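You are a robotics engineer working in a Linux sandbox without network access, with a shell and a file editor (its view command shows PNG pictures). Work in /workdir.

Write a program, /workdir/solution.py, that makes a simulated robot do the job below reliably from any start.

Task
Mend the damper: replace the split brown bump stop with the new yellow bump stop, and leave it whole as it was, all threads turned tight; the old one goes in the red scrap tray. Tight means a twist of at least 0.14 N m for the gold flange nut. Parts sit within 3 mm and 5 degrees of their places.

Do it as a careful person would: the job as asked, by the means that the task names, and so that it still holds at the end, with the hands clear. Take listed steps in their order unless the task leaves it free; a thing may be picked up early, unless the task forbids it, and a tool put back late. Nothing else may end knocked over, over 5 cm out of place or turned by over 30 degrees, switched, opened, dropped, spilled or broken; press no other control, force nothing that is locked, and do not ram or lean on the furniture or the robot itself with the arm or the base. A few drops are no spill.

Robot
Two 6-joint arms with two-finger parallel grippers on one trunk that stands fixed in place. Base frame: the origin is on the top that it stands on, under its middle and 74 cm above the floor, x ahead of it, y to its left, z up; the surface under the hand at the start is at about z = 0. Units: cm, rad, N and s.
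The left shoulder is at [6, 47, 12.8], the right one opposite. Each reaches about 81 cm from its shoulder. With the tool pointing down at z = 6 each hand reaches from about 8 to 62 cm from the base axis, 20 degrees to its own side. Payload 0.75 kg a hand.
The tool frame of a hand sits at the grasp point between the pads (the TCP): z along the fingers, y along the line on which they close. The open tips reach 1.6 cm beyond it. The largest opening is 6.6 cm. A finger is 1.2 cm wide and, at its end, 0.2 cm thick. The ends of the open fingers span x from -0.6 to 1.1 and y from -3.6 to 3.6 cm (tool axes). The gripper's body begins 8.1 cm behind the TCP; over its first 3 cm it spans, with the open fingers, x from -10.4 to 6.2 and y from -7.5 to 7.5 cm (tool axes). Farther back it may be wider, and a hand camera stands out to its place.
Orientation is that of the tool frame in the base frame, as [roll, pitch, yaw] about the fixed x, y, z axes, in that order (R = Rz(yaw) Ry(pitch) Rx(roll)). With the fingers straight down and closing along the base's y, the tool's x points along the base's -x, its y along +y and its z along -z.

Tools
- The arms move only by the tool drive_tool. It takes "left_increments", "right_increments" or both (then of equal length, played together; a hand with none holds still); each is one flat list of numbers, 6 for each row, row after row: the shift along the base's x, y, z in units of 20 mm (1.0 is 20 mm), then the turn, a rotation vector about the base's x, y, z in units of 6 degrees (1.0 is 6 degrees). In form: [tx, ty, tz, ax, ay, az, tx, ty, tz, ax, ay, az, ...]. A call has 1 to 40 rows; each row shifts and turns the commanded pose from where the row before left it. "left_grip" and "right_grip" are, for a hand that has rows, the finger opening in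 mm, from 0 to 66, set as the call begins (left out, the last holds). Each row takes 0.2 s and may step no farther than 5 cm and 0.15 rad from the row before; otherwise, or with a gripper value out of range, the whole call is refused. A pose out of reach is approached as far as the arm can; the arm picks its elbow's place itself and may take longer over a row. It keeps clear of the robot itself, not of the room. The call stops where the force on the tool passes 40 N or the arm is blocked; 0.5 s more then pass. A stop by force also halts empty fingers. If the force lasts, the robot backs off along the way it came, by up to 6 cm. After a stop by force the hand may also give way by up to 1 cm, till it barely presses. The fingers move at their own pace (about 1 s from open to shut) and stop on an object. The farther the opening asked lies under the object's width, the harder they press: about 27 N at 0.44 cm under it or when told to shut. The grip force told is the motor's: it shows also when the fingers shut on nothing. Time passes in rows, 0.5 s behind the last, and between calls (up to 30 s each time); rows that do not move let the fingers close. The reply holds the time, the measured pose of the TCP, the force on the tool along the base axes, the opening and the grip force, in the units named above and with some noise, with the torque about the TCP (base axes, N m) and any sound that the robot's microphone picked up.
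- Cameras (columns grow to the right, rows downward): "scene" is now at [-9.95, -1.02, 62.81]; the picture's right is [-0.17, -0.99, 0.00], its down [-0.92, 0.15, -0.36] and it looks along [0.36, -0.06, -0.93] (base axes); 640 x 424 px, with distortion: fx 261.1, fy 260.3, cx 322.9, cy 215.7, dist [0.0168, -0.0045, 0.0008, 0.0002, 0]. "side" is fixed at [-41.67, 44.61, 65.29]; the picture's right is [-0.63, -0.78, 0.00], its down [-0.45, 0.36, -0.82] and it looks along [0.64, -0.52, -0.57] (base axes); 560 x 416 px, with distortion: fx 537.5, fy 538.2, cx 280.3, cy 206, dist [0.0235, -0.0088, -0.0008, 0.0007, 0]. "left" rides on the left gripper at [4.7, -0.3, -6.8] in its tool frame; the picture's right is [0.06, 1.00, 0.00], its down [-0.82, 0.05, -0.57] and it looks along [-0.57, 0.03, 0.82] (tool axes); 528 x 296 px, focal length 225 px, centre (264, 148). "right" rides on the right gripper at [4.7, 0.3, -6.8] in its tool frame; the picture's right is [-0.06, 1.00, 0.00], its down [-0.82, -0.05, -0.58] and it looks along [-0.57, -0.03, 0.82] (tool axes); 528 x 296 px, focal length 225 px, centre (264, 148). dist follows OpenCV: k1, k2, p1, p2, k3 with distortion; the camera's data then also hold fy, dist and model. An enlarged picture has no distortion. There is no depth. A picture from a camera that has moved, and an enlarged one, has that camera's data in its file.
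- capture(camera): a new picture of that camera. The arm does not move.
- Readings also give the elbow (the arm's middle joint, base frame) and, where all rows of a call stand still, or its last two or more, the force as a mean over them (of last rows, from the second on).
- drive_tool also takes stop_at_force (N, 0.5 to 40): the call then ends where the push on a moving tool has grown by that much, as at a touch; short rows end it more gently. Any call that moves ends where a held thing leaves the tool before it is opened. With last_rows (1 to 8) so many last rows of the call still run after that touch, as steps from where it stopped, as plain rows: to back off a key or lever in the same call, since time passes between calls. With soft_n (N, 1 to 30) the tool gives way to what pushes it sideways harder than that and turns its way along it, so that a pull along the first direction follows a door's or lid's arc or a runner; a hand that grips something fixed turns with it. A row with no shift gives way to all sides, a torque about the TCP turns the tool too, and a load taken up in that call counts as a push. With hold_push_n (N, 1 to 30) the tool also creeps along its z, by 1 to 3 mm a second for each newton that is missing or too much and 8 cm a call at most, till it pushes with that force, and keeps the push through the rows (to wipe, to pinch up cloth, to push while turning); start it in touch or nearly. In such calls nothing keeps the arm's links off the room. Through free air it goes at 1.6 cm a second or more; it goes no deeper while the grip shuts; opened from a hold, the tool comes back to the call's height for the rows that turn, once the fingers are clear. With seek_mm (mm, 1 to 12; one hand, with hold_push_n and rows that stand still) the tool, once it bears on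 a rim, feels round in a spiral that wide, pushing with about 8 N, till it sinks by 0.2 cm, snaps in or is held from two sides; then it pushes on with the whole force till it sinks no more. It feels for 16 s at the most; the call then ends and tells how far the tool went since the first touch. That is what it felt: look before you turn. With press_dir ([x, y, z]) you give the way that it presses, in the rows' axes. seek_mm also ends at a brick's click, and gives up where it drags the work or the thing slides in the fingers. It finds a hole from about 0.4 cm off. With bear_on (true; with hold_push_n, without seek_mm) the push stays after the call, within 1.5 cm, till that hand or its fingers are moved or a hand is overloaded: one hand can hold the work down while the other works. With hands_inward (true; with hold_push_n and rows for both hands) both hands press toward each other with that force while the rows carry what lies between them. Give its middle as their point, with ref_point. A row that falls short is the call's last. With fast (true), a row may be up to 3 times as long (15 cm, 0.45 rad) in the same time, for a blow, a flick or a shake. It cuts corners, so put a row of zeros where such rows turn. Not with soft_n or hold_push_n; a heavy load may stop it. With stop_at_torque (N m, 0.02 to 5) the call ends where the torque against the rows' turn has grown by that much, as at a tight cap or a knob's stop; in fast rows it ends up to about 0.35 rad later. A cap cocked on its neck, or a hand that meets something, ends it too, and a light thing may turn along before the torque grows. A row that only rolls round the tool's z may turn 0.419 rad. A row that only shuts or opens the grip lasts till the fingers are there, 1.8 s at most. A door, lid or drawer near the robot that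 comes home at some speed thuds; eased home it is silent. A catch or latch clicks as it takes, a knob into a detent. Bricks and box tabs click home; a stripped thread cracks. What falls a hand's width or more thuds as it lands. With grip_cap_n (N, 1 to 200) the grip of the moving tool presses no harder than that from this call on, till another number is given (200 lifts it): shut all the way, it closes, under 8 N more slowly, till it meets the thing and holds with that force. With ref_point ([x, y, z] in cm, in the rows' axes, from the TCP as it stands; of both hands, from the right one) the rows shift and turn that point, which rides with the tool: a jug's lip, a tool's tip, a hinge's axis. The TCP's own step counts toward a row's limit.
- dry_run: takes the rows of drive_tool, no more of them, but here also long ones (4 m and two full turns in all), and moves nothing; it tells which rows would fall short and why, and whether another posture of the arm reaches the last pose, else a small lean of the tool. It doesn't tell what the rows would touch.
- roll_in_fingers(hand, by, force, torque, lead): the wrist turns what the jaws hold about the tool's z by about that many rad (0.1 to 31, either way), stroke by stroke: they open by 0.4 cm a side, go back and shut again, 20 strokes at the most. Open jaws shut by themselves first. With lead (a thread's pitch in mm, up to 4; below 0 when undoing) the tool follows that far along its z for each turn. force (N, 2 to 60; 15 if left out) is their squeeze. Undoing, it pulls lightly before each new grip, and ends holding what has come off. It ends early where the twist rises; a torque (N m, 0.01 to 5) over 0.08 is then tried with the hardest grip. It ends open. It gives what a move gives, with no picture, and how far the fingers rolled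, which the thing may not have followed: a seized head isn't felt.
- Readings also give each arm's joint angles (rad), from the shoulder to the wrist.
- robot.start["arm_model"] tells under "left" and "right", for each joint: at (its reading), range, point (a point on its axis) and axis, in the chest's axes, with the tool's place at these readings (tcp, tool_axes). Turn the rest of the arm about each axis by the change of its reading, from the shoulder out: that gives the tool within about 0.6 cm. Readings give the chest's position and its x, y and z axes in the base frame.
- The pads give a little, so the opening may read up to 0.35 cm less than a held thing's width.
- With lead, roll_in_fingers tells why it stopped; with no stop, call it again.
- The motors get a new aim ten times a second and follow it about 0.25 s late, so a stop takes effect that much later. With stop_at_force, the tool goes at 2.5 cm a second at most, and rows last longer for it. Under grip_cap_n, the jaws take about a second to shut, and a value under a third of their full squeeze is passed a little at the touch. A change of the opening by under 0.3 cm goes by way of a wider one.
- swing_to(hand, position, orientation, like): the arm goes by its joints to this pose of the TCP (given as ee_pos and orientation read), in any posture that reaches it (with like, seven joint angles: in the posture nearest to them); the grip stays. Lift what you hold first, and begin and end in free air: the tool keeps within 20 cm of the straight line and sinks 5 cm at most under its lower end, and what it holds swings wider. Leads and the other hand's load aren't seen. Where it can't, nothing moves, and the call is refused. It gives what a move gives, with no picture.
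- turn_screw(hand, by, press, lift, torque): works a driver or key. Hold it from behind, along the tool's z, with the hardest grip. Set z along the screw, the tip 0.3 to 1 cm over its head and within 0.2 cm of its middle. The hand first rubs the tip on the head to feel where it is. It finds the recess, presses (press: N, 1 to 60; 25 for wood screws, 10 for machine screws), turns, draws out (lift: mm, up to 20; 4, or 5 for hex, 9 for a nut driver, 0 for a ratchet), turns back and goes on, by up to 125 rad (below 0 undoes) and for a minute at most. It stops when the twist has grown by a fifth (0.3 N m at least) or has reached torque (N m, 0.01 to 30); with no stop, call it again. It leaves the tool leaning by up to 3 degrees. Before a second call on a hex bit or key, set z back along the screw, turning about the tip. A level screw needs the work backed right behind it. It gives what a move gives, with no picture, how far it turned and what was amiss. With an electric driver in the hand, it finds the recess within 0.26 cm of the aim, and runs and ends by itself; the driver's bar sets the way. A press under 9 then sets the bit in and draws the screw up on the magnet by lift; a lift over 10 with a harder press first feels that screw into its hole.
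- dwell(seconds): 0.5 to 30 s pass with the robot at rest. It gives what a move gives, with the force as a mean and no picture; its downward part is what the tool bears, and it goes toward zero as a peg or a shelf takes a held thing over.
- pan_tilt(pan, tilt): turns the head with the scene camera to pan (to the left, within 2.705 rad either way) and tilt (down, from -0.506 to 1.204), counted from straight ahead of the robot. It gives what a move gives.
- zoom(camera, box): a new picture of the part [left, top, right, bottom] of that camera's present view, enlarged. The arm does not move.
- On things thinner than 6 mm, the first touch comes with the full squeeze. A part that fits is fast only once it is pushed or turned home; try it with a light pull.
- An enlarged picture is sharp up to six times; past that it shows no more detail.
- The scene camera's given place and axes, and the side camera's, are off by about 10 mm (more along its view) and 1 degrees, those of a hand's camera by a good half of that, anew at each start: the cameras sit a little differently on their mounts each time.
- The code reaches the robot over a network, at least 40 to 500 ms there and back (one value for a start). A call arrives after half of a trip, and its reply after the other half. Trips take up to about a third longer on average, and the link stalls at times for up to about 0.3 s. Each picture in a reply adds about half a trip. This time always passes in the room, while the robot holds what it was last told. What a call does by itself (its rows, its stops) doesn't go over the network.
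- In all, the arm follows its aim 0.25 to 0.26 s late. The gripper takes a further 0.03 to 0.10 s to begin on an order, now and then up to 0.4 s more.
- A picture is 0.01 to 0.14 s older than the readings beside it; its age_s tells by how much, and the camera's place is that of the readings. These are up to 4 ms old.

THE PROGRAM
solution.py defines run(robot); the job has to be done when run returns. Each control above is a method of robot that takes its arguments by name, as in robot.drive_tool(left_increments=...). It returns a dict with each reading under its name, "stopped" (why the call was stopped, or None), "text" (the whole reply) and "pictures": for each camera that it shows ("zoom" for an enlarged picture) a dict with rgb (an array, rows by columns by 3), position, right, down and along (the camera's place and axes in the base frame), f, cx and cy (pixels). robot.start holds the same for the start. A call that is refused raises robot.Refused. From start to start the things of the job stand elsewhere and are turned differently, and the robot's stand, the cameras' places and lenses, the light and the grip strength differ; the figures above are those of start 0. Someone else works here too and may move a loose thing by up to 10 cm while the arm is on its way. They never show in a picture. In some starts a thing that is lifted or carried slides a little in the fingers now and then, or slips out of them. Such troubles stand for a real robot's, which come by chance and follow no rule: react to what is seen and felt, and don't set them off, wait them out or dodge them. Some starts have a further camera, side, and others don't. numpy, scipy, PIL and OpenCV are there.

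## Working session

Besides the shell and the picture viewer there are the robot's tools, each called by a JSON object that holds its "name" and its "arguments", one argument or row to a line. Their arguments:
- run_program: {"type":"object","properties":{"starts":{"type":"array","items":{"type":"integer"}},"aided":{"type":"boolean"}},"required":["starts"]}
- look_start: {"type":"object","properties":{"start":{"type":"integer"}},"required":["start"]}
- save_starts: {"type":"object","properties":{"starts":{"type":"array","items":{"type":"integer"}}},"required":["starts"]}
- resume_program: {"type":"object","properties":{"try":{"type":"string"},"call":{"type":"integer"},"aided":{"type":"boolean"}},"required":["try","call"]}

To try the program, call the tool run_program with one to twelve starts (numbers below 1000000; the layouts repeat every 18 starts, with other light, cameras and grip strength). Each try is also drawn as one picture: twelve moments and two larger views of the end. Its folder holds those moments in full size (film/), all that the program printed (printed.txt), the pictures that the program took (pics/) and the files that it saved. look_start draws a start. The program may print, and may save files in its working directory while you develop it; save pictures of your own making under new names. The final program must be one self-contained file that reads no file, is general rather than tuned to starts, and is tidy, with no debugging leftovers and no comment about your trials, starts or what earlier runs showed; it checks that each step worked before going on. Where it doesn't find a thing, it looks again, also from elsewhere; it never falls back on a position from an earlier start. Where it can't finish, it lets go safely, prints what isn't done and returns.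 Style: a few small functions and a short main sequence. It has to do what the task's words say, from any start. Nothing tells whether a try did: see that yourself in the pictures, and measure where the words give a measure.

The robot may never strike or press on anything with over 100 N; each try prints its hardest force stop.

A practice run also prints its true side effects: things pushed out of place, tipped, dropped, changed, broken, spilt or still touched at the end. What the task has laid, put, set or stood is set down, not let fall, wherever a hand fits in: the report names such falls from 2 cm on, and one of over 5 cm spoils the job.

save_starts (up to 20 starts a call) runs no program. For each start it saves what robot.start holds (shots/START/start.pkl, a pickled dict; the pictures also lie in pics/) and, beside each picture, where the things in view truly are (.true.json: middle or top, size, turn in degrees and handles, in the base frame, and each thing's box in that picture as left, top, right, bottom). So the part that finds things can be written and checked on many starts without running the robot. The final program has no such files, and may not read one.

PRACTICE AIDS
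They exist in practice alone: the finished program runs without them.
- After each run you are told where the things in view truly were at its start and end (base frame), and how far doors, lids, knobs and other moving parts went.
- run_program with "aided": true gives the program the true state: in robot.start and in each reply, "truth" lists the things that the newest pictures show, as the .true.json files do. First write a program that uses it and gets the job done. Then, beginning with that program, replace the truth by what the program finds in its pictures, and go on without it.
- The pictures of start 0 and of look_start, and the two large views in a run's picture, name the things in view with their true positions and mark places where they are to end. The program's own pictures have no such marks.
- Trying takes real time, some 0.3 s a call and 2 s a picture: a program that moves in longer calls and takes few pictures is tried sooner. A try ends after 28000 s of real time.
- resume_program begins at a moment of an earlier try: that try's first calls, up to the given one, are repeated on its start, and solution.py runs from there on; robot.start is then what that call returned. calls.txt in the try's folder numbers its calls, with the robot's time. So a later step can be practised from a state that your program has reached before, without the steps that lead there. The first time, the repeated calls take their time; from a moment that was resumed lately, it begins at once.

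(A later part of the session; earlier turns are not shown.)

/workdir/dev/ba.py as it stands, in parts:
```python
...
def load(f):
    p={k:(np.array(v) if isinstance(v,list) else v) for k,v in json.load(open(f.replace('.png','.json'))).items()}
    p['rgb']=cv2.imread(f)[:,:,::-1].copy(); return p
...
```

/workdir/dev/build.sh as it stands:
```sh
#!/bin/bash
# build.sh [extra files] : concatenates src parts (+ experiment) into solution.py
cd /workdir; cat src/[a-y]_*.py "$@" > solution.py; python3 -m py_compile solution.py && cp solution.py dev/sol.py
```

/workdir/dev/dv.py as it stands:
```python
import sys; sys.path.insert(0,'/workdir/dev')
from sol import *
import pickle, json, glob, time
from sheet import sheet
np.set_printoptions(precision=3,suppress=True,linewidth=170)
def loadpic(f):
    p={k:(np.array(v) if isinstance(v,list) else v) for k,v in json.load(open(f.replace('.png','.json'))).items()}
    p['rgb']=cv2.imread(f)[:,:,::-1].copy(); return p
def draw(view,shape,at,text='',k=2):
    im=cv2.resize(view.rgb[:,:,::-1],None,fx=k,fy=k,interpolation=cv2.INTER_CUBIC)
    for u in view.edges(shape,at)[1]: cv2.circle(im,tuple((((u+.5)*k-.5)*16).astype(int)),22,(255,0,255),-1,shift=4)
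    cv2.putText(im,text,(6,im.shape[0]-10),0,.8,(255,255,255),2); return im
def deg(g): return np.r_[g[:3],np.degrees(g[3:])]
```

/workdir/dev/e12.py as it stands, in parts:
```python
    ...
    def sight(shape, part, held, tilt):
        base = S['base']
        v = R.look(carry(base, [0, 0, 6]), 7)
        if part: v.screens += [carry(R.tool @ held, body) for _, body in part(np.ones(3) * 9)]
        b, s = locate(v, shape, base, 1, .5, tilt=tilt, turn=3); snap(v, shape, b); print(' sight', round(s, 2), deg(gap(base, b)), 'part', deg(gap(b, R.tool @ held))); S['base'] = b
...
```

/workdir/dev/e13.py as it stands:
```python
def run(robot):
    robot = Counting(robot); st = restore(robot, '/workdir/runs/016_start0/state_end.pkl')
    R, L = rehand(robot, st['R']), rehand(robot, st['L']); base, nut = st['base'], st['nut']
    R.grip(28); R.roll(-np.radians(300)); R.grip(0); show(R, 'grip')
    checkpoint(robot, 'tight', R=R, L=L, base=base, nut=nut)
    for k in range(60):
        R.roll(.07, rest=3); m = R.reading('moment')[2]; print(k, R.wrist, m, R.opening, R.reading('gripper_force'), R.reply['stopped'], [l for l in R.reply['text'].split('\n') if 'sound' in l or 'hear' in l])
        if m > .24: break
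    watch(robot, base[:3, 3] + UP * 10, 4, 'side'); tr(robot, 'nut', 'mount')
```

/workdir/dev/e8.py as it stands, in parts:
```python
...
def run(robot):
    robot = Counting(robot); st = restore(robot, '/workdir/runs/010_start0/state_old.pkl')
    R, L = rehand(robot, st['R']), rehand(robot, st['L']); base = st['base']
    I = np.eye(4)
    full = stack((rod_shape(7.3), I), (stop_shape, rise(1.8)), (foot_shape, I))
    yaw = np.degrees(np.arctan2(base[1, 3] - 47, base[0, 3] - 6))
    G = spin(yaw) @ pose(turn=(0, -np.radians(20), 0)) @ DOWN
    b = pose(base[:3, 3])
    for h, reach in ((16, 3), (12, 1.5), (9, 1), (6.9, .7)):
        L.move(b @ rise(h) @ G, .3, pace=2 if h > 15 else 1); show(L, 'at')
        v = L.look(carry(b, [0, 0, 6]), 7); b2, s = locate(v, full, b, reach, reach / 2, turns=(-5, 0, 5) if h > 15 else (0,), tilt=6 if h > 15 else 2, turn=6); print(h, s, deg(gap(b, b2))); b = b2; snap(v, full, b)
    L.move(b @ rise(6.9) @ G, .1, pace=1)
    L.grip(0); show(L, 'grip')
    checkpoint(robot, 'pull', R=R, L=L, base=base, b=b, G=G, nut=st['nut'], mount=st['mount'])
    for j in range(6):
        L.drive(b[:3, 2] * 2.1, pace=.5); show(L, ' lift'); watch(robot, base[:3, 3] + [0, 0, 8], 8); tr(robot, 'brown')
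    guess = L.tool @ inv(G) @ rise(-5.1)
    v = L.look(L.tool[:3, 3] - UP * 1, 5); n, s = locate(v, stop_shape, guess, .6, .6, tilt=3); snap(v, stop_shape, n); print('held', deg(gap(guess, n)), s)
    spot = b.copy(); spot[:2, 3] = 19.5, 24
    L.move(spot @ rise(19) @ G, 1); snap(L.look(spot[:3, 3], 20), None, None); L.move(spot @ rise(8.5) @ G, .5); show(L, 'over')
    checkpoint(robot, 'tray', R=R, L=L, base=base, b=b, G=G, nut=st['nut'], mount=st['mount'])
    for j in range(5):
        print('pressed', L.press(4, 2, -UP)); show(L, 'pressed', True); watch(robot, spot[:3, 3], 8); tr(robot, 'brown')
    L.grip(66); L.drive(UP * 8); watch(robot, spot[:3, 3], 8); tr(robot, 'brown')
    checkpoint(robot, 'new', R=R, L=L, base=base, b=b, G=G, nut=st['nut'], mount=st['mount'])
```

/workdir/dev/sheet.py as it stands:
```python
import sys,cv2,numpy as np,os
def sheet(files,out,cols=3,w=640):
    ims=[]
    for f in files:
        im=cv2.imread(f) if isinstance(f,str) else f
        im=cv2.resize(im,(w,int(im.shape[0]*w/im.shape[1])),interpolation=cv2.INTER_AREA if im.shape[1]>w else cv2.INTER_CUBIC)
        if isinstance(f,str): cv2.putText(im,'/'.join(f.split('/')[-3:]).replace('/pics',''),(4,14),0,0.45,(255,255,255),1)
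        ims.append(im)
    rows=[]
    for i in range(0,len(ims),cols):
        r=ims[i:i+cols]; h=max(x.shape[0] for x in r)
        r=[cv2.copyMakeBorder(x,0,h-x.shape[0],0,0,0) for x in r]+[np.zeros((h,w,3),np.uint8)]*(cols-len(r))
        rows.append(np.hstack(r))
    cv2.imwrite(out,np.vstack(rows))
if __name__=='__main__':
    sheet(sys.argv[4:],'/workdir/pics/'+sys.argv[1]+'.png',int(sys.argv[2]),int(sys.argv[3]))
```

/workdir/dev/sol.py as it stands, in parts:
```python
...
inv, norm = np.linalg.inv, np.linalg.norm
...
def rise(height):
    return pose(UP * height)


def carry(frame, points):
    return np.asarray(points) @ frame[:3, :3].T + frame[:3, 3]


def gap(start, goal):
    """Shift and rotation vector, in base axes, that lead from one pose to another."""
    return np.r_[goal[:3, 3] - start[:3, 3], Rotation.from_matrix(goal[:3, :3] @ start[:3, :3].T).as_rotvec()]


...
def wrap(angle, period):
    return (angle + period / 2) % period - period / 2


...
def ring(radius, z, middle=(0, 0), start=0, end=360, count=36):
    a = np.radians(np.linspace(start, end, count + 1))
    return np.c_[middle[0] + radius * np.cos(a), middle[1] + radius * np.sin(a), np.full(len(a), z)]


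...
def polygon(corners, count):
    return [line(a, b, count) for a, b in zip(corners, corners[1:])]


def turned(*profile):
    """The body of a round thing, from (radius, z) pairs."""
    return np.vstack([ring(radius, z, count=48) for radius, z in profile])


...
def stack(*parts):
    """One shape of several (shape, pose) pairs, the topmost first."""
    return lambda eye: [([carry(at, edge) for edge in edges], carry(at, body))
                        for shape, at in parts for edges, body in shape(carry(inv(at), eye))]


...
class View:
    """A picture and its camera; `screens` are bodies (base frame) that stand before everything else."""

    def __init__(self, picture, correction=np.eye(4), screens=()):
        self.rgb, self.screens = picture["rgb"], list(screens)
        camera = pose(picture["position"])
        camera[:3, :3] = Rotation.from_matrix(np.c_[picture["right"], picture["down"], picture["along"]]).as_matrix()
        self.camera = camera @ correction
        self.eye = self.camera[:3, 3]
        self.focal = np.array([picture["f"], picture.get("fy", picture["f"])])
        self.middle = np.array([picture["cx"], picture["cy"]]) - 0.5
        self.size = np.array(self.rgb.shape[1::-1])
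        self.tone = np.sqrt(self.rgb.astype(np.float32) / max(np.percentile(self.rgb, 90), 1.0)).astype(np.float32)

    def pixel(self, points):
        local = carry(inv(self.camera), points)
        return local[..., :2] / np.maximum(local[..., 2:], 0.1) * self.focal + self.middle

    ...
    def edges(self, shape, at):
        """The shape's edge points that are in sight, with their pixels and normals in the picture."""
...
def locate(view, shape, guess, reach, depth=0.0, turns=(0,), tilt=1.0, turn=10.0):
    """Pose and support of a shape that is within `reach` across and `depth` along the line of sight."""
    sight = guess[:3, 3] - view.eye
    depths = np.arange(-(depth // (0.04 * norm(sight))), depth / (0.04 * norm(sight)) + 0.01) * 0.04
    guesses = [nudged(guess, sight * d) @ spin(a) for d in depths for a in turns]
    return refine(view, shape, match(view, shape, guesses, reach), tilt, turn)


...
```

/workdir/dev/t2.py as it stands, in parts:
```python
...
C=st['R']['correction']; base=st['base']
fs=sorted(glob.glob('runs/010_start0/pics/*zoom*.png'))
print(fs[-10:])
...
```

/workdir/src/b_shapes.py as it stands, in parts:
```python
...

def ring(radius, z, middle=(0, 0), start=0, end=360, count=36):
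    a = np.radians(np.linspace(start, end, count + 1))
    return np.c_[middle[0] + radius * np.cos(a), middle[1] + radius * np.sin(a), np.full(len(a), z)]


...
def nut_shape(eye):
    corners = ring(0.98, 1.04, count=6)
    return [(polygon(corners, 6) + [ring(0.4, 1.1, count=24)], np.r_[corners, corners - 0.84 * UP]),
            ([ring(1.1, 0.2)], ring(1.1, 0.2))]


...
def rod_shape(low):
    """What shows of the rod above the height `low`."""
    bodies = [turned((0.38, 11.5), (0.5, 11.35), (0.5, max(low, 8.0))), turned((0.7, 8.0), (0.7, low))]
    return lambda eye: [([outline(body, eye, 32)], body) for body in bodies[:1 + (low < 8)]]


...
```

{"name": "resume_program", "arguments": {
  "try": "runs/016_start0",
  "call": 195,
  "aided": true
}}

```text
start 0: the program ran to its end; ended at 304 s after 17 calls; force stops 0; side effects: dp nut is still touched; picture: runs/017_start0/film.png
truly, at the start (base frame, cm): yellow bump stop middle [25.5, -19.5, 2.8], turned -28.0 degrees; top mount middle [18.0, 0.0, 9.2], turned -90.0 degrees; gold flange nut middle [18.0, 0.0, 10.9], turned -90.0 degrees; split brown bump stop middle [18.0, 0.0, 4.6], turned -90.0 degrees; scrap top [19.5, 24.0, 0.4], turned -90.0 degrees; leaflet middle [45.5, -11.2, 13.3], turned -74.0 degrees; red scrap tray middle [19.5, 24.0, 1.8], turned -90.0 degrees
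truly, at the end (base frame, cm): yellow bump stop middle [25.5, -19.5, 2.8], turned -28.0 degrees; top mount middle [18.0, 0.0, 9.2], turned -90.0 degrees; gold flange nut middle [18.0, 0.0, 10.9], turned 141.0 degrees; split brown bump stop middle [18.0, 0.0, 4.6], turned -90.0 degrees; scrap top [19.5, 24.0, 0.4], turned -90.0 degrees; red scrap tray middle [19.5, 24.0, 1.8], turned -90.0 degrees; leaflet middle [45.5, -11.2, 13.3], turned -74.0 degrees; carton of spacers middle [50.5, 52.0, 2.1], turned -83.0 degrees
grip t 286.4 [  17.77    0.33   12.57   -0.52    2.01 -150.88] F [-0.5, -5.9, 1.4] M [0.07, -0.04, 0.0] open 1.6 27.0 stop None
CHECKPOINT tight call 198
0 -2.272 0.02 1.6 27.1 None []
1 -2.201 0.04 1.6 27.1 None []
2 -2.133 0.02 1.6 27.2 None []
3 -2.063 0.05 1.62 27.1 None []
4 -1.988 0.02 1.6 26.7 None []
5 -1.923 0.03 1.62 26.9 None []
6 -1.864 0.04 1.62 27.0 None []
7 -1.791 0.12 1.62 27.2 None []
8 -1.728 0.15 1.62 27.1 None []
9 -1.665 0.18 1.62 26.9 None []
10 -1.599 0.21 1.62 26.9 None []
11 -1.532 0.25 1.62 27.4 None []
      truth nut [18.0, 0.0, 10.9] 141.0 0
      truth mount [18.0, 0.0, 9.2] -90.0 0
```

```bash
cd /workdir && sed -i 's/if m > .24: break/if m > .8 or k > 34: break/' dev/e13.py && sed -i "s/; m = R.reading('moment')\[2\]; print/; m = R.reading('moment')[2]\n        if k > 9: print/" dev/e13.py && dev/build.sh dev/dbg.py dev/e13.py
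```

```text
(no output)
```

{"name": "resume_program", "arguments": {
  "try": "runs/016_start0",
  "call": 195,
  "aided": true
}}

```text
start 0: the program ran to its end; ended at 337 s after 41 calls; force stops 0; side effects: none; picture: runs/018_start0/film.png
truly, at the start (base frame, cm): yellow bump stop middle [25.5, -19.5, 2.8], turned -28.0 degrees; top mount middle [18.0, 0.0, 9.2], turned -90.0 degrees; gold flange nut middle [18.0, 0.0, 10.9], turned -90.0 degrees; split brown bump stop middle [18.0, 0.0, 4.6], turned -90.0 degrees; scrap top [19.5, 24.0, 0.4], turned -90.0 degrees; leaflet middle [45.5, -11.2, 13.3], turned -74.0 degrees; red scrap tray middle [19.5, 24.0, 1.8], turned -90.0 degrees
truly, at the end (base frame, cm): yellow bump stop middle [25.5, -19.5, 2.8], turned -28.0 degrees; top mount middle [18.0, 0.0, 9.2], turned -91.0 degrees; gold flange nut middle [18.0, 0.0, 10.9], turned 140.0 degrees; split brown bump stop middle [18.0, 0.0, 4.6], turned -90.0 degrees; scrap top [19.5, 24.0, 0.4], turned -90.0 degrees; red scrap tray middle [19.5, 24.0, 1.8], turned -90.0 degrees; leaflet middle [45.5, -11.2, 13.3], turned -74.0 degrees; carton of spacers middle [50.5, 52.0, 2.1], turned -83.0 degrees
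grip t 286.4 [  17.77    0.33   12.57   -0.52    2.01 -150.88] F [-0.5, -5.9, 1.4] M [0.07, -0.04, 0.0] open 1.6 27.0 stop None
CHECKPOINT tight call 198
10 -1.599 0.21 1.62 26.9 None []
11 -1.532 0.25 1.62 27.4 None []
12 -1.464 0.25 1.65 27.0 None []
13 -1.386 0.25 1.68 27.1 None []
14 -1.314 0.19 1.68 27.1 None []
15 -1.243 0.17 1.71 26.7 None []
16 -1.157 0.04 0.0 20.7 None []
17 -1.154 0.02 0.0 20.5 stopped in row 1 (right hand): the held thing left the tool; the commanded pose is now the measured one []
18 -1.093 0.0 0.0 20.6 None []
19 -1.023 -0.04 0.0 20.6 None []
20 -0.948 0.03 0.0 20.4 None []
21 -0.876 0.07 0.0 20.7 None []
22 -0.808 -0.01 0.0 20.7 None []
23 -0.737 0.02 0.0 20.4 None []
24 -0.663 0.02 0.0 20.6 None []
25 -0.595 0.0 0.0 20.6 None []
26 -0.525 0.01 0.0 20.9 None []
27 -0.457 0.02 0.0 20.0 None []
28 -0.387 0.02 0.0 21.1 None []
29 -0.312 0.01 0.0 20.9 None []
30 -0.239 -0.01 0.0 20.6 None []
31 -0.169 0.0 0.0 20.7 None []
32 -0.101 -0.01 0.0 20.4 None []
33 -0.026 0.0 0.0 20.5 None []
34 0.04 -0.03 0.0 20.8 None []
35 0.108 0.0 0.0 20.8 None []
      truth nut [18.0, 0.0, 10.9] 140.0 0
      truth mount [18.0, 0.0, 9.2] -91.0 0
```

```bash
cd /workdir
python3 dev/sheet.py a 3 640 shots/{1,4,5,9,12,13}/pics/000_scene.png shots/{0,4}/pics/000_side.png 2>&1 | tail -1; ls shots/*/pics/000_side.png | wc -l
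python3 - <<'E'
import json,pickle,numpy as np
for s in range(18):
    t={x['name']:x for x in json.load(open(f'/workdir/shots/{s}/pics/000_scene.true.json'))['things']}
    st=pickle.load(open(f'/workdir/shots/{s}/start.pkl','rb'))
    l=t['leaflet']; a=np.radians(l['yaw']+90); n=np.array([np.cos(a),np.sin(a)]); d=lambda p:round(float((np.array(l['centre'][:2])-p[:2])@n-l['size'][1]/2),1)
    D=np.array(t['top mount']['centre']); Y=np.array(t['yellow bump stop']['centre'])
    print(s,D[:2],Y[:2],'leaf',l['centre'][:2],l['yaw'],'gap D',d(D),'Y',d(Y),st['head pan, tilt'],np.round(st['pictures']['scene']['position'],1),st['chest position'])
E
```

```text
18
0 [18.  0.] [ 25.5 -19.5] leaf [45.5, -11.2] -74.0 gap D 13.7 Y 11.9 [-0.168, 1.201] [-10.   -1.   62.8] [-0.01, -0.0, 12.8]
1 [ 18. -10.] [ 16.5 -20.5] leaf [38.6, -1.2] -89.0 gap D 11.1 Y 12.8 [0.157, 1.196] [-9.9  1.  62.8] [-0.03, -0.01, 12.79]
2 [ 18. -10.] [27.3 -6.1] leaf [50.0, -8.7] -88.0 gap D 22.4 Y 12.9 [-0.206, 1.08] [-9.  -1.5 63.6] [0.0, -0.02, 12.8]
3 [23. -5.] [  3.7 -24.2] leaf [55.7, -0.2] -83.0 gap D 23.4 Y 44.9 [-0.098, 1.155] [-9.5 -0.6 63.1] [0.01, 0.01, 12.8]
4 [ 18. -10.] [  0.1 -13.2] leaf [52.2, -6.8] -91.0 gap D 24.5 Y 42.3 [-0.422, 1.201] [-10.4  -2.5  62.8] [-0.01, 0.0, 12.81]
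5 [23. -5.] [23.3  4.6] leaf [54.3, 5.7] -73.0 gap D 23.4 Y 20.3 [0.265, 1.192] [-10.    1.6  62.9] [-0.0, 0.0, 12.79]
6 [ 23. -10.] [ 26.8 -18. ] leaf [49.1, -1.8] -100.0 gap D 14.6 Y 9.5 [-0.143, 1.007] [-8.3 -1.1 64.2] [-0.01, -0.0, 12.8]
7 [18. -5.] [ 8.3 -9.6] leaf [46.2, 7.5] -90.0 gap D 18.6 Y 28.3 [-0.26, 1.201] [-9.8 -1.6 62. ] [-0.02, 0.01, 12.79]
8 [23. -5.] [ 26.  -14.4] leaf [44.7, -2.7] -93.0 gap D 11.9 Y 8.4 [-0.105, 1.115] [-9.2 -0.7 63.4] [0.01, 0.0, 12.79]
9 [ 18. -10.] [ 23.4 -17.3] leaf [47.0, -5.9] -98.0 gap D 18.5 Y 12.1 [0.026, 1.155] [-9.5  0.2 63.1] [0.01, -0.0, 12.78]
10 [ 23. -10.] [ 10.4 -15. ] leaf [48.4, 0.3] -92.0 gap D 15.4 Y 27.8 [0.239, 1.201] [-10.    1.4  62.8] [-0.01, -0.0, 12.8]
11 [23.  0.] [ 30.7 -11.2] leaf [50.3, -4.1] -93.0 gap D 17.8 Y 9.6 [-0.054, 1.026] [-8.4 -0.4 64. ] [0.01, 0.0, 12.79]
12 [ 23. -10.] [  7.2 -14.2] leaf [46.3, -10.7] -98.0 gap D 13.5 Y 28.6 [-0.049, 0.998] [-8.2 -0.4 64.2] [0.01, 0.01, 12.8]
13 [ 18. -10.] [ 21.1 -24.4] leaf [40.7, -5.1] -93.0 gap D 12.8 Y 8.9 [0.07, 1.201] [-9.9  0.4 62.8] [0.0, 0.01, 12.8]
14 [13. -5.] [ 14.4 -17.4] leaf [42.9, 8.1] -88.0 gap D 20.7 Y 19.7 [-0.035, 1.206] [-9.9 -0.2 62.8] [-0.01, 0.02, 12.8]
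15 [18.  0.] [ 14.  -19.7] leaf [50.7, 8.4] -100.0 gap D 21.1 Y 21.6 [0.398, 1.201] [-10.3   2.4  62.8] [-0.0, 0.01, 12.79]
16 [23. -5.] [  9. -21.] leaf [53.3, -14.6] -103.0 gap D 22.0 Y 32.1 [-0.183, 1.098] [-9.1 -1.3 63.5] [-0.01, 0.0, 12.81]
17 [ 18. -10.] [ 21.6 -18.7] leaf [45.4, -19.3] -105.0 gap D 19.2 Y 13.5 [-0.007, 1.124] [-9.2 -0.  63.3] [0.01, -0.0, 12.78]
```

View /workdir/pics/a.png

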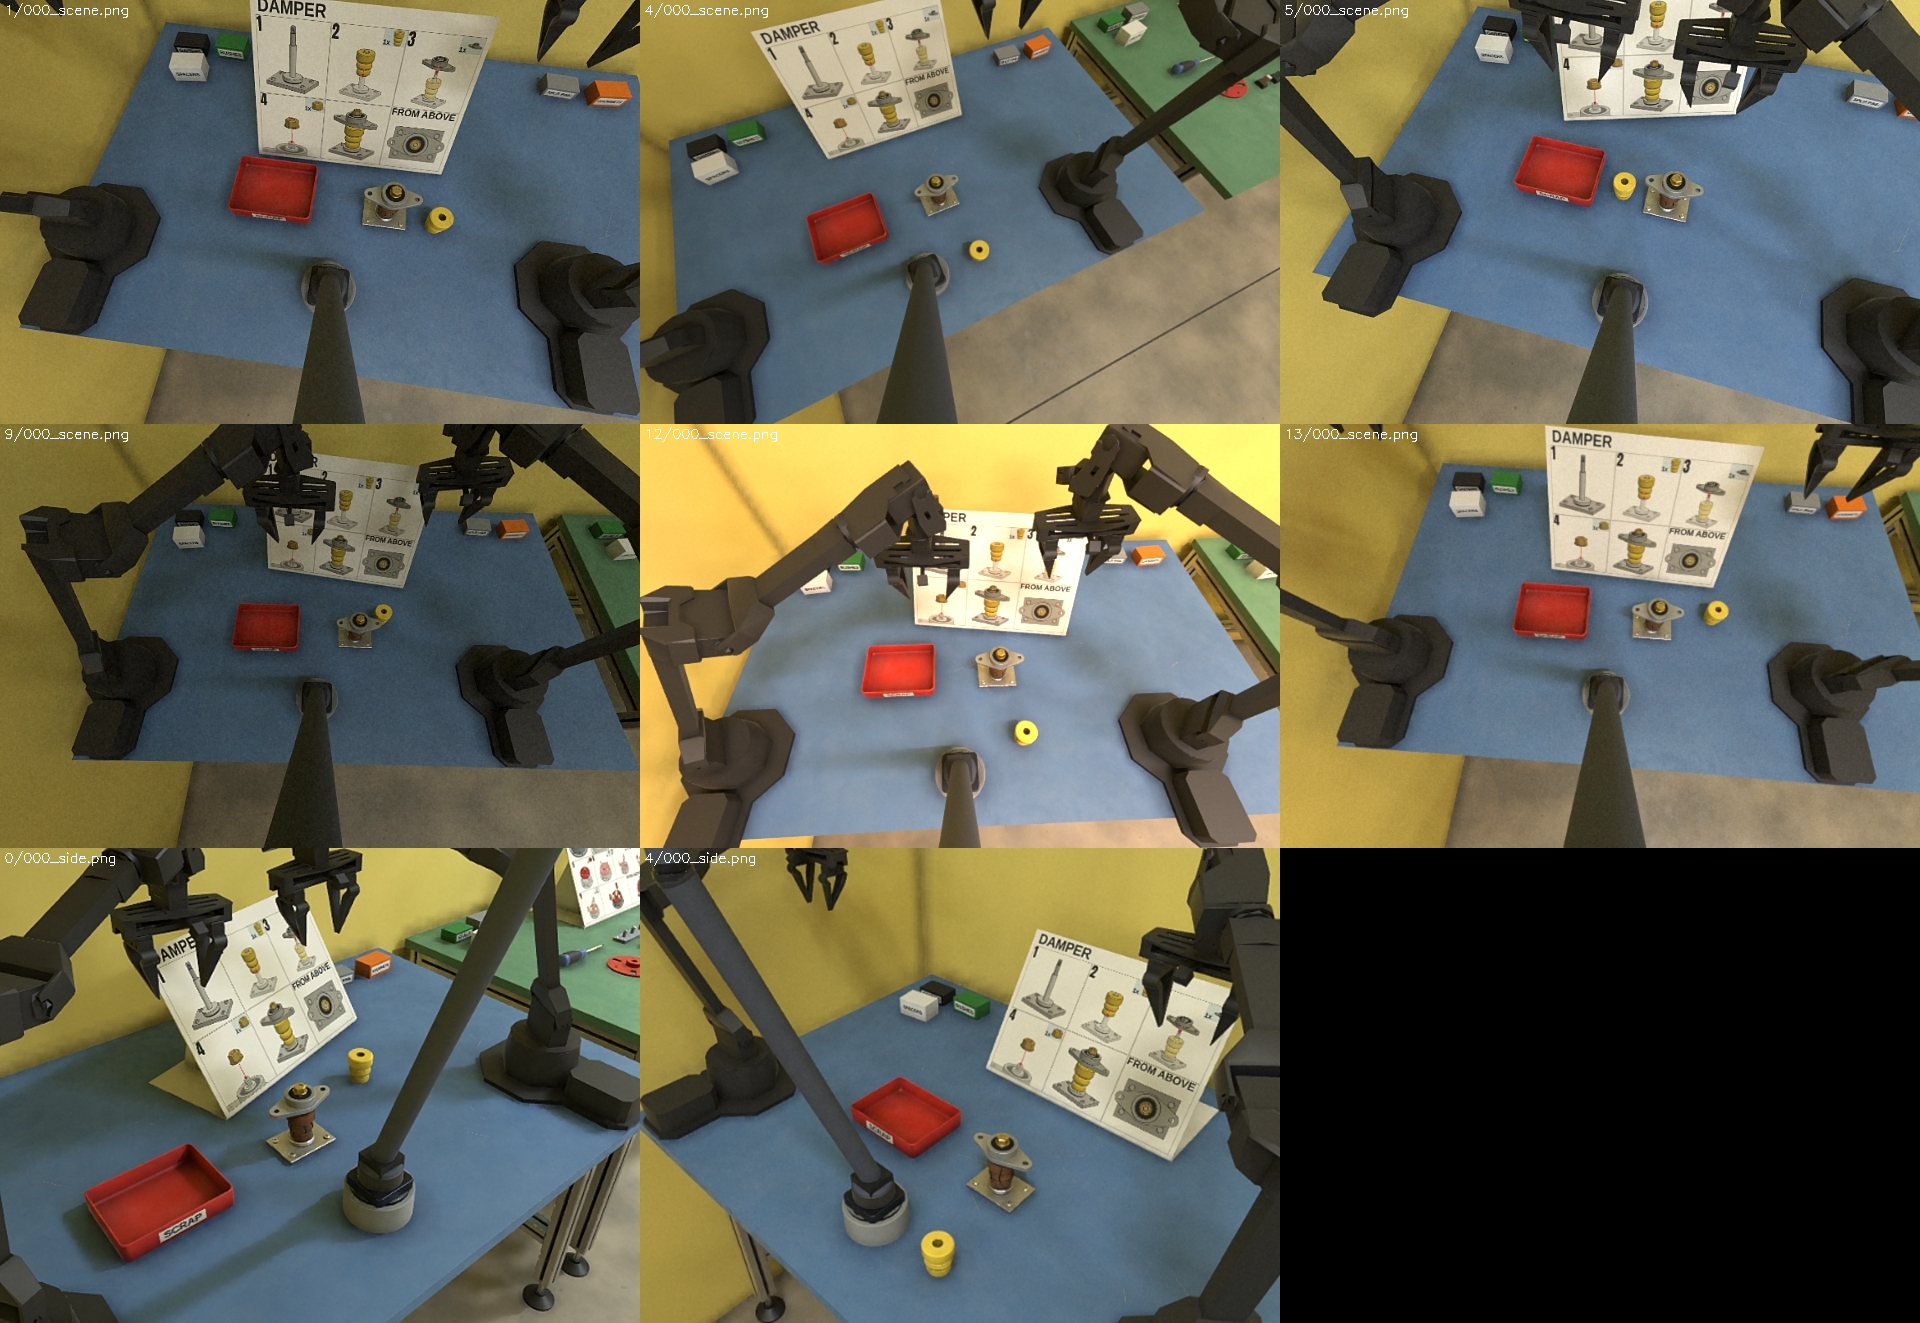

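```bash
cd /workdir && head -14 runs/016_start0/printed.txt; cd runs/016_start0;  python3 ../../dev/sheet.py a 2 800 fit_00[1-3].jpg fit_006.jpg
```

```text
      truth mount [18.0, 0.0, 9.2] -90.0 0
8 0.85 [-0.11  0.05  0.02 -0.03 -0.01 -0.49]
3.5 0.82 [ 0.09 -0.09 -0.05 -0.04  0.07 -0.24]
1.5 0.82 [ 0.06 -0.06 -0.02 -0.02  0.08  0.6 ]
grip t 173.9 [ 11.42 -27.2    1.83   0.63   0.9   -2.79] F [0.8, 0.9, 4.1] M [-0.15, 0.01, 0.01] open 1.62 27.0 stop None
held [ 0.07  0.03  0.11  0.08  0.93 -0.14] 0.75
 sight 0.97 [-0.08  0.11  0.03 -0.04 -0.01  0.19] part [ 0.49 -0.42 13.92  0.29  0.71 -0.45]
 sight 0.93 [-0.27  0.15 -0.07  0.42  0.51 -0.07] part [   0.35   -0.39   12.09   -1.83    1.38 -116.  ]
      truth nut [18.0, 0.0, 12.5] 154.0 2
 sight 0.96 [ 0.02 -0.02  0.02 -0.02 -0.02 -0.  ] part [   0.17   -0.29   12.1    -2.16    2.27 -115.88]
      truth nut [17.8, 0.0, 12.6] 154.0 2
 sight 0.9 [-0.01  0.01  0.01 -0.01  0.03 -0.05] part [   0.18   -0.3    12.1    -2.18    2.24 -115.83]
      truth nut [17.8, 0.0, 12.6] 154.0 2
CHECKPOINT nut call 145
```

View /workdir/pics/a.png

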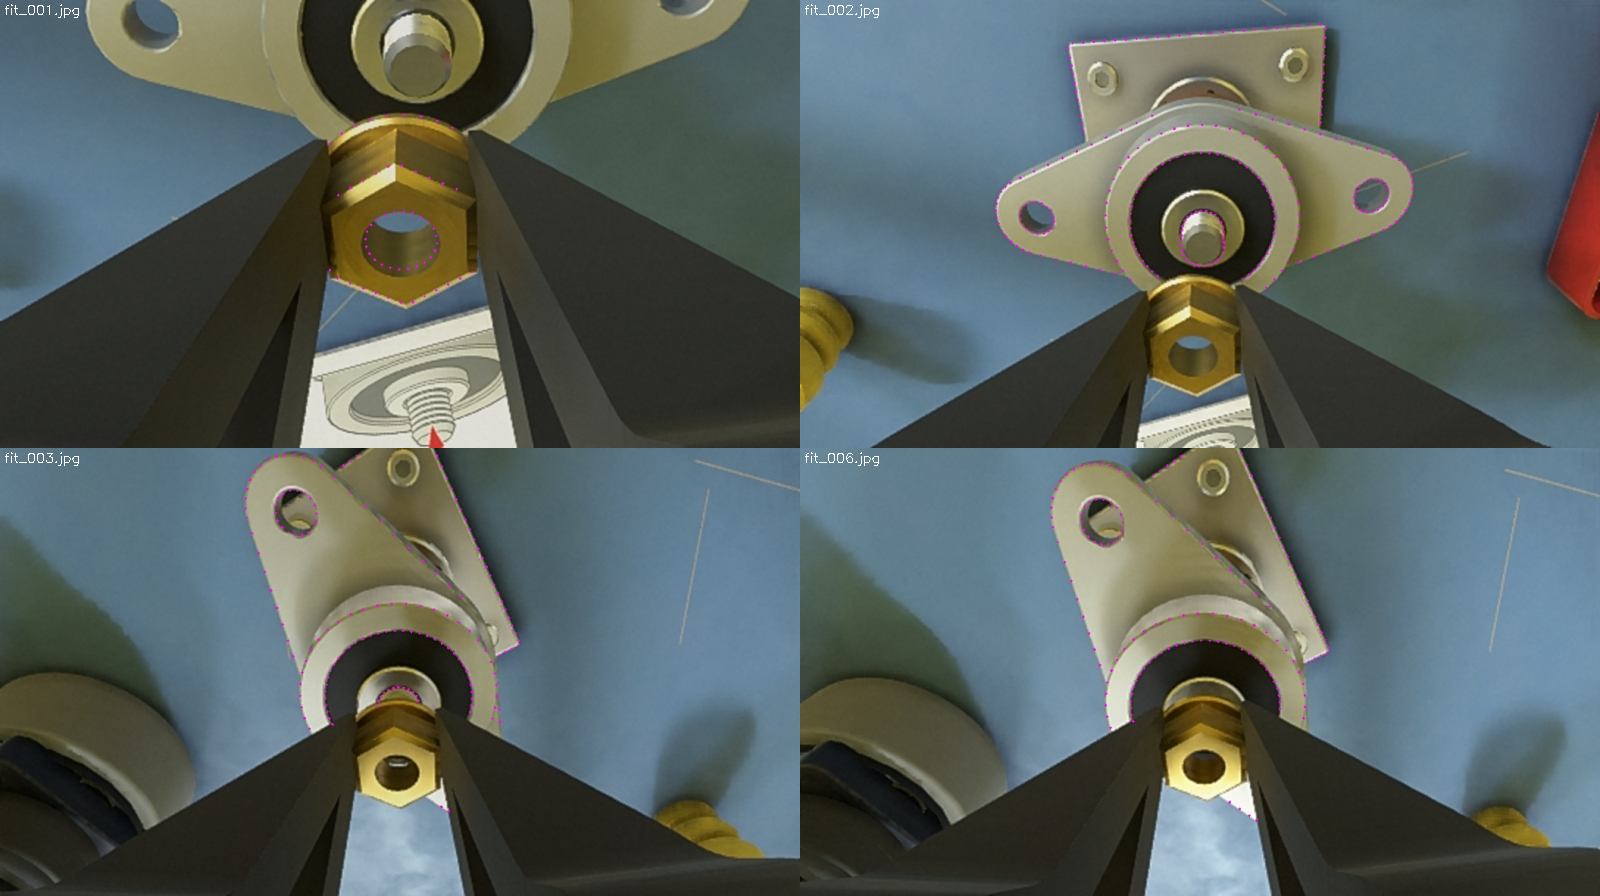

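```bash
cd /workdir && cat > dev/t4.py <<'E'
from dv import *
n,st=pickle.load(open('runs/010_start0/state_old.pkl','rb'))
C=st['R']['correction']; base=st['base']; I=np.eye(4)
fs=sorted(glob.glob('runs/010_start0/pics/*zoom*.png'))[2:6]
rest=stack((mount_shape,rise(8)),(foot_shape,I)); data=[]
for f in fs:
    v=View(loadpic(f),C); v.screens=[carry(base,turned((1.3,10.4),(1.3,11.6)))]
    b,s=locate(v,rest,base,1,.5,tilt=2,turn=3); v.screens=[]; data.append((v,b@rise(10.4)))
    n,s2=locate(v,nut_shape,b@rise(10.4),.4,.4,tilt=.3); print(f,s,s2,(inv(b)@n)[:3,3])
def contrast(edges):
    out=[]
    for v,at in data:
        t=cv2.GaussianBlur(v.tone,(0,0),.9); _,uv,nr=v.edges(lambda e:edges,at)
        p=cv2.remap(t,(uv[:,None]+np.array([-.75,.75])[None,:,None]*nr[:,None]).astype(np.float32),None,cv2.INTER_CUBIC)
        out.append(np.minimum(norm(p[:,0]-p[:,1],axis=1),.15).mean())
    return np.mean(out)
body=np.r_[ring(.98,1.04,count=6),ring(.98,.2,count=6)]
for name,f,rs,zs in (('bore',lambda r,z:[([ring(r,z)],ring(r,z))],np.arange(.3,.56,.01),np.arange(.9,1.25,.02)),('hex',lambda r,z:[(polygon(ring(r,z,count=6),6),ring(r,z))],np.arange(.8,1.1,.01),np.arange(.8,1.25,.02)),('flange',lambda r,z:[([],body),([ring(r,z)],ring(r,z))],np.arange(1,1.25,.01),np.arange(-.1,.4,.02))):
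    S=np.array([[contrast(f(r,z)) for z in zs] for r in rs]); from scipy.ndimage import maximum_filter
    pk=np.argwhere(S==maximum_filter(S,5)); print(name,sorted([(round(S[i,j],3),round(rs[i],2),round(zs[j],2)) for i,j in pk],reverse=True)[:3])
cv2.imwrite('pics/a.png',np.hstack([draw(v,nut_shape,at,k=4)[int(v.pixel(at[:3,3])[1]*4)-130:,int(v.pixel(at[:3,3])[0]*4)-180:][:360,:360] for v,at in data]))
E
python3 dev/t4.py 2>&1 | sed 's/np.float[0-9]*//g'
```

```text
runs/010_start0/pics/007_zoom.png 0.9956709956709957 0.9880952380952381 [-0.086  0.013 10.708]
runs/010_start0/pics/009_zoom.png 0.9912663755458515 0.975609756097561 [-0.091  0.02  10.625]
runs/010_start0/pics/019_zoom.png 0.75 0.9390243902439024 [-0.024  0.085 10.56 ]
runs/010_start0/pics/024_zoom.png 0.8011049723756906 0.9759036144578314 [-0.032  0.076 10.551]
bore [((0.128), (0.45), (1.18)), ((0.123), (0.39), (1.06))]
hex [((0.14), (0.98), (1.04)), ((0.101), (0.84), (1.16)), ((0.093), (1.1), (0.88))]
flange [((0.15), (1.09), (0.22)), ((0.147), (1.03), (0.2)), ((0.146), (1.05), (0.0))]
```

View /workdir/pics/a.png

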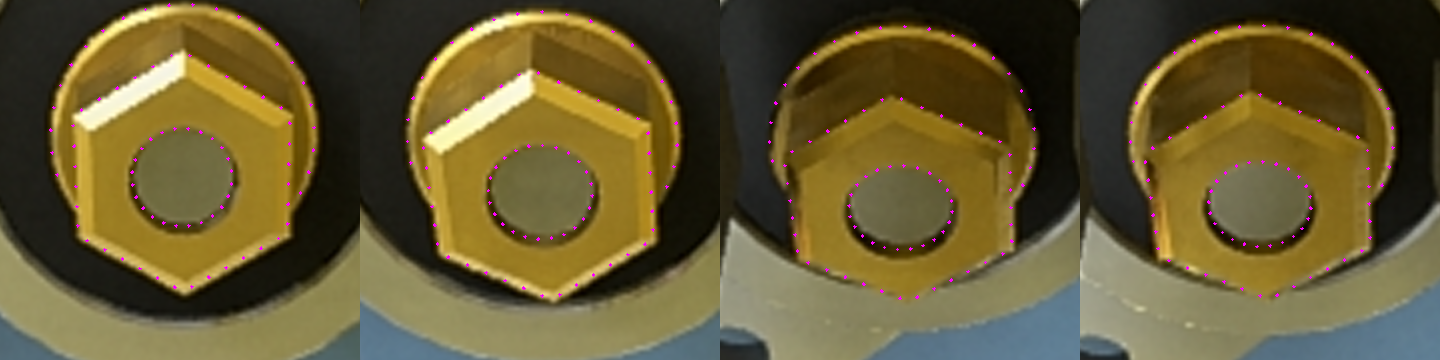

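```bash
cd /workdir
sed -i 's/\[ring(0.4, 1.1, count=24)\]/[ring(0.44, 1.14, count=24)]/' src/b_shapes.py
cat > src/e_find.py <<'E'


# ---------------------------------------------------------------- finding things on the bench

CELL = 0.25
GRID = np.mgrid[-12:48:CELL, -48:48:CELL].transpose(1, 2, 0)
HUES = {"red": (0, 14), "brown": (23, 11), "yellow": (48, 16)}


def colour_maps(view, z):
    """The picture laid out on the level z, as a mask for each colour and one for the bare bench."""
    pixels = view.pixel(np.dstack([GRID, np.full(GRID.shape[:2], z)])).astype(np.float32)
    rgb = cv2.remap(cv2.GaussianBlur(view.rgb, (0, 0), 0.8), pixels, None, cv2.INTER_LINEAR).astype(np.float32)
    hue, saturation, value = cv2.split(cv2.cvtColor(rgb, cv2.COLOR_RGB2HSV))
    blueness = (rgb[..., 2] - rgb[..., 0]) / (rgb[..., 2] + rgb[..., 0] + 10)
    blue = blueness >= min(0.08, blueness.max())
    blueness, value = blueness / max(np.median(blueness[blue]), 0.08), value / max(np.median(value[blue]), 1)
    maps = {name: (abs(wrap(hue - middle, 360)) < spread) & (saturation > 0.4) & (value > 0.3)
            for name, (middle, spread) in HUES.items()}
    maps["pale"] = (blueness < 0.35) & (saturation < 0.45) & (value > 0.75)
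    maps["bench"] = (blueness > 0.35) & (value > 0.4)
    return maps


def share(mask, outer, inner=0.0):
    """For each cell, the share of the ring around it that the mask fills."""
    distance = norm(np.mgrid[-outer:outer + CELL / 2:CELL, -outer:outer + CELL / 2:CELL], axis=0)
    kernel = ((distance >= inner) & (distance <= outer)).astype(np.float32)
    return cv2.filter2D(mask.astype(np.float32), -1, kernel / kernel.sum(), borderType=cv2.BORDER_CONSTANT)


def spots(view, colour, z, radius, span):
    """Patches of a colour and radius with bare bench beyond `span` around them, the clearest first."""
    maps = colour_maps(view, z)
    around = share(maps["bench"] | maps["red"], span + 2.5, span + 0.5)
    score = share(maps[colour], radius) * around * (around > 0.4)
    peaks = np.argwhere((score > 0.12) & (score == cv2.dilate(score, np.ones((17, 17)))))
    found = []
    for cell in sorted(map(tuple, peaks), key=lambda cell: -score[cell]):
        if all(norm(GRID[cell] - other[:2]) > 2 for other in found):
            found.append(np.r_[GRID[cell], z])
    return found[:4]


def red_tray(view):
    """The corners of the tray's rim, if enough of it is in sight."""
    red = cv2.morphologyEx(colour_maps(view, TRAY_RIM)["red"].astype(np.uint8), cv2.MORPH_OPEN, np.ones((3, 3)))
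    for contour in sorted(cv2.findContours(red, cv2.RETR_EXTERNAL, cv2.CHAIN_APPROX_NONE)[0], key=len, reverse=True):
        box = cv2.minAreaRect(GRID[contour[:, 0, 1], contour[:, 0, 0]].astype(np.float32))
        if np.all(np.abs(np.sort(box[1]) - TRAY_SIZE) < 3):
            return np.c_[cv2.boxPoints(box), np.full(4, TRAY_RIM)]
    return None
E
python3 - <<'E'
s=open('/workdir/src/b_shapes.py').read()
s=s.replace("def ring(","TRAY_SIZE, TRAY_RIM, TRAY_FLOOR = (13.0, 17.0), 3.5, 0.4\nROD_TIP = 11.5\n\n\ndef ring(",1)
s=s.replace("turned((0.38, 11.5), (0.5, 11.35)","turned((0.38, ROD_TIP), (0.5, ROD_TIP - 0.15)")
open('/workdir/src/b_shapes.py','w').write(s)
E
dev/build.sh; cat > dev/t5.py <<'E'
from dv import *
ims=[]
for s in range(18):
    t={x['name']:x for x in json.load(open(f'shots/{s}/pics/000_scene.true.json'))['things']}
    v=View(pickle.load(open(f'shots/{s}/start.pkl','rb'))['pictures']['scene'])
    d=lambda l,n:[round(float(norm(p[:2]-t[n]['centre'][:2])),1) for p in l]
    tray=red_tray(v)
    print(s,'damper',d(spots(v,'yellow',11,1,7),'top mount'),'stop',d(spots(v,'yellow',3.5,2.2,3.3),'yellow bump stop'),'tray',None if tray is None else d([tray.mean(0)],'red scrap tray'))
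    m=colour_maps(v,0); im=np.zeros(GRID.shape[:2]+(3,),np.uint8)
    for k,c in dict(bench=(120,60,0),pale=(200,200,200),red=(0,0,255),brown=(0,80,160),yellow=(0,255,255)).items(): im[m[k]]=c
    ims.append(im[::-1,::-1])
cv2.imwrite('pics/a.png',np.vstack([np.hstack([ims[i] for i in r]) for r in ((0,1,4,5),(9,12,13,16))]))
E
python3 dev/t5.py
```

```text
0 damper [17.8, 1.0, 4.1, 18.0] stop [1.3, 18.9, 23.0] tray [1.2]Traceback (most recent call last):
  File "/workdir/dev/t5.py", line 8, in <module>
    print(s,'damper',d(spots(v,'yellow',11,1,7),'top mount'),'stop',d(spots(v,'yellow',3.5,2.2,3.3),'yellow bump stop'),'tray',None if tray is None else d([tray.mean(0)],'red scrap tray'))
                                                                                                                                                         ~^^^^^^^^^^^^^^^^^^^^^^^^^^^^^^^^^
  File "/workdir/dev/t5.py", line 6, in <lambda>
    d=lambda l,n:[round(float(norm(p[:2]-t[n]['centre'][:2])),1) for p in l]
                                         ~^^^
KeyError: 'red scrap tray'
```

View /workdir/pics/a.png

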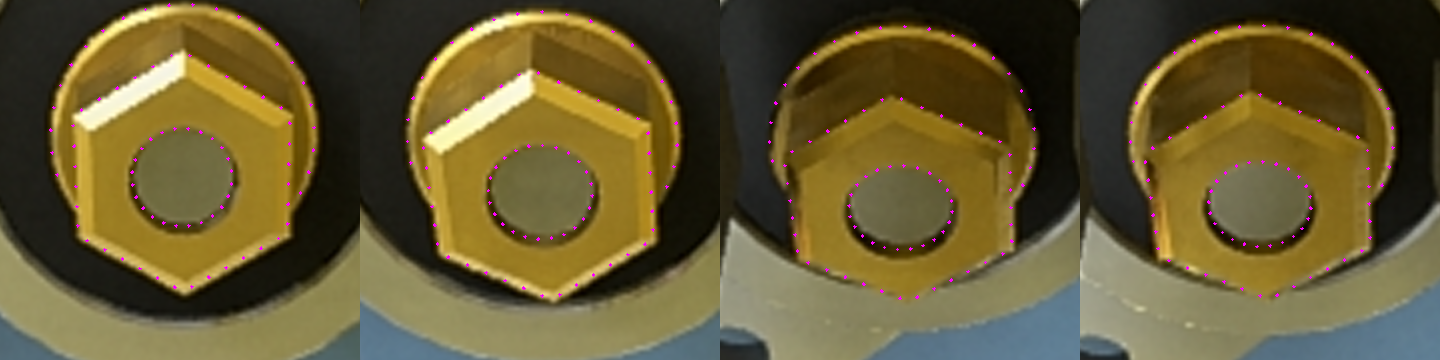

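```bash
cd /workdir && python3 - <<'E'
import json
for s in (1,2,3): print(s,[(x['name'],x.get('centre',x.get('top'))) for x in json.load(open(f'shots/{s}/pics/000_scene.true.json'))['things']])
E
sed -i "s/t\[n\]\['centre'\]\[:2\]/t[n].get('centre',t[n].get('top'))[:2]/; s/'red scrap tray'/'scrap'/" dev/t5.py; python3 dev/t5.py
```

```text
1 [('yellow bump stop', [16.5, -20.5, 2.8]), ('top mount', [18.0, -10.0, 9.2]), ('gold flange nut', [18.0, -10.0, 10.9]), ('split brown bump stop', [18.0, -10.0, 4.6]), ('scrap', [19.5, 14.0, 0.4]), ('carton of spacers', [50.5, 42.0, 2.1]), ('leaflet', [38.6, -1.2, 13.3]), ('carton of gaiters', [59.0, 44.0, 1.5]), ('carton of bushes', [59.5, 33.0, 1.8])]
2 [('yellow bump stop', [27.3, -6.1, 2.8]), ('top mount', [18.0, -10.0, 9.2]), ('gold flange nut', [18.0, -10.0, 10.9]), ('split brown bump stop', [18.0, -10.0, 4.6]), ('scrap', [19.5, 14.0, 0.4]), ('leaflet', [50.0, -8.7, 13.3]), ('red scrap tray', [19.5, 14.0, 1.8]), ('carton of bushes', [59.5, 33.0, 1.8]), ('carton of spacers', [50.5, 42.0, 2.1])]
3 [('yellow bump stop', [3.7, -24.2, 2.8]), ('top mount', [23.0, -5.0, 9.2]), ('gold flange nut', [23.0, -5.0, 10.9]), ('split brown bump stop', [23.0, -5.0, 4.6]), ('scrap', [24.5, 19.0, 0.4]), ('red scrap tray', [24.5, 19.0, 1.8]), ('leaflet', [55.7, -0.2, 13.3])]
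0 damper [17.8, 1.0, 4.1, 18.0] stop [1.3, 18.9, 23.0] tray [1.2]
1 damper [9.8, 1.8, 6.7, 27.5] stop [0.9, 10.6, 21.5, 15.5] tray [2.6]
2 damper [1.0, 6.3, 55.0, 55.4] stop [2.2, 8.8] tray [1.9]
3 damper [26.4, 24.6, 0.8, 4.3] stop [1.6, 31.7, 56.3, 58.5] tray [1.2]
4 damper [1.8, 18.1, 5.9, 27.7] stop [1.6, 22.7, 30.4, 25.2] tray [1.5]
5 damper [3.6, 12.8, 8.4, 46.9] stop [3.0, 9.9] tray [4.0]
6 damper [0.8, 6.1, 47.2, 56.8] stop [0.9, 7.0, 58.7, 63.3] tray [0.5]
7 damper [1.6, 13.5, 32.7, 14.9] stop [1.2, 12.6, 33.8, 20.4] tray [3.4]
8 damper [6.0, 5.2, 31.3, 7.6] stop [0.2, 57.9, 59.7, 9.0] tray [0.4]
9 damper [1.8, 3.2, 23.2, 6.3] stop [2.8, 36.2, 8.8, 13.7] tray [2.0]
10 damper [18.3, 9.2, 4.1, 28.2] stop [2.6, 15.0, 13.2, 57.5] tray [3.2]
11 damper [2.0, 8.5, 6.2, 20.2] stop [1.9, 12.7] tray [1.8]
12 damper [18.5, 6.2, 25.4, 1.8] stop [0.2, 26.9, 19.2, 16.1] tray [1.5]
13 damper [12.0, 1.0, 27.4, 5.5] stop [1.1, 13.2, 18.5] tray [0.4]
14 damper [1.1, 11.3, 18.0, 30.8] stop [0.4, 11.5] tray [1.9]
15 damper [18.6, 19.8, 17.6, 0.2] stop [1.3, 21.0, 22.6, 21.3] tray [0.5]
16 damper [22.4, 22.2, 20.5, 1.4] stop [1.5, 24.3, 55.4] tray [1.7]
17 damper [0.2, 5.5, 22.6, 5.8] stop [0.4, 7.7, 36.1, 24.5] tray [0.6]
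```

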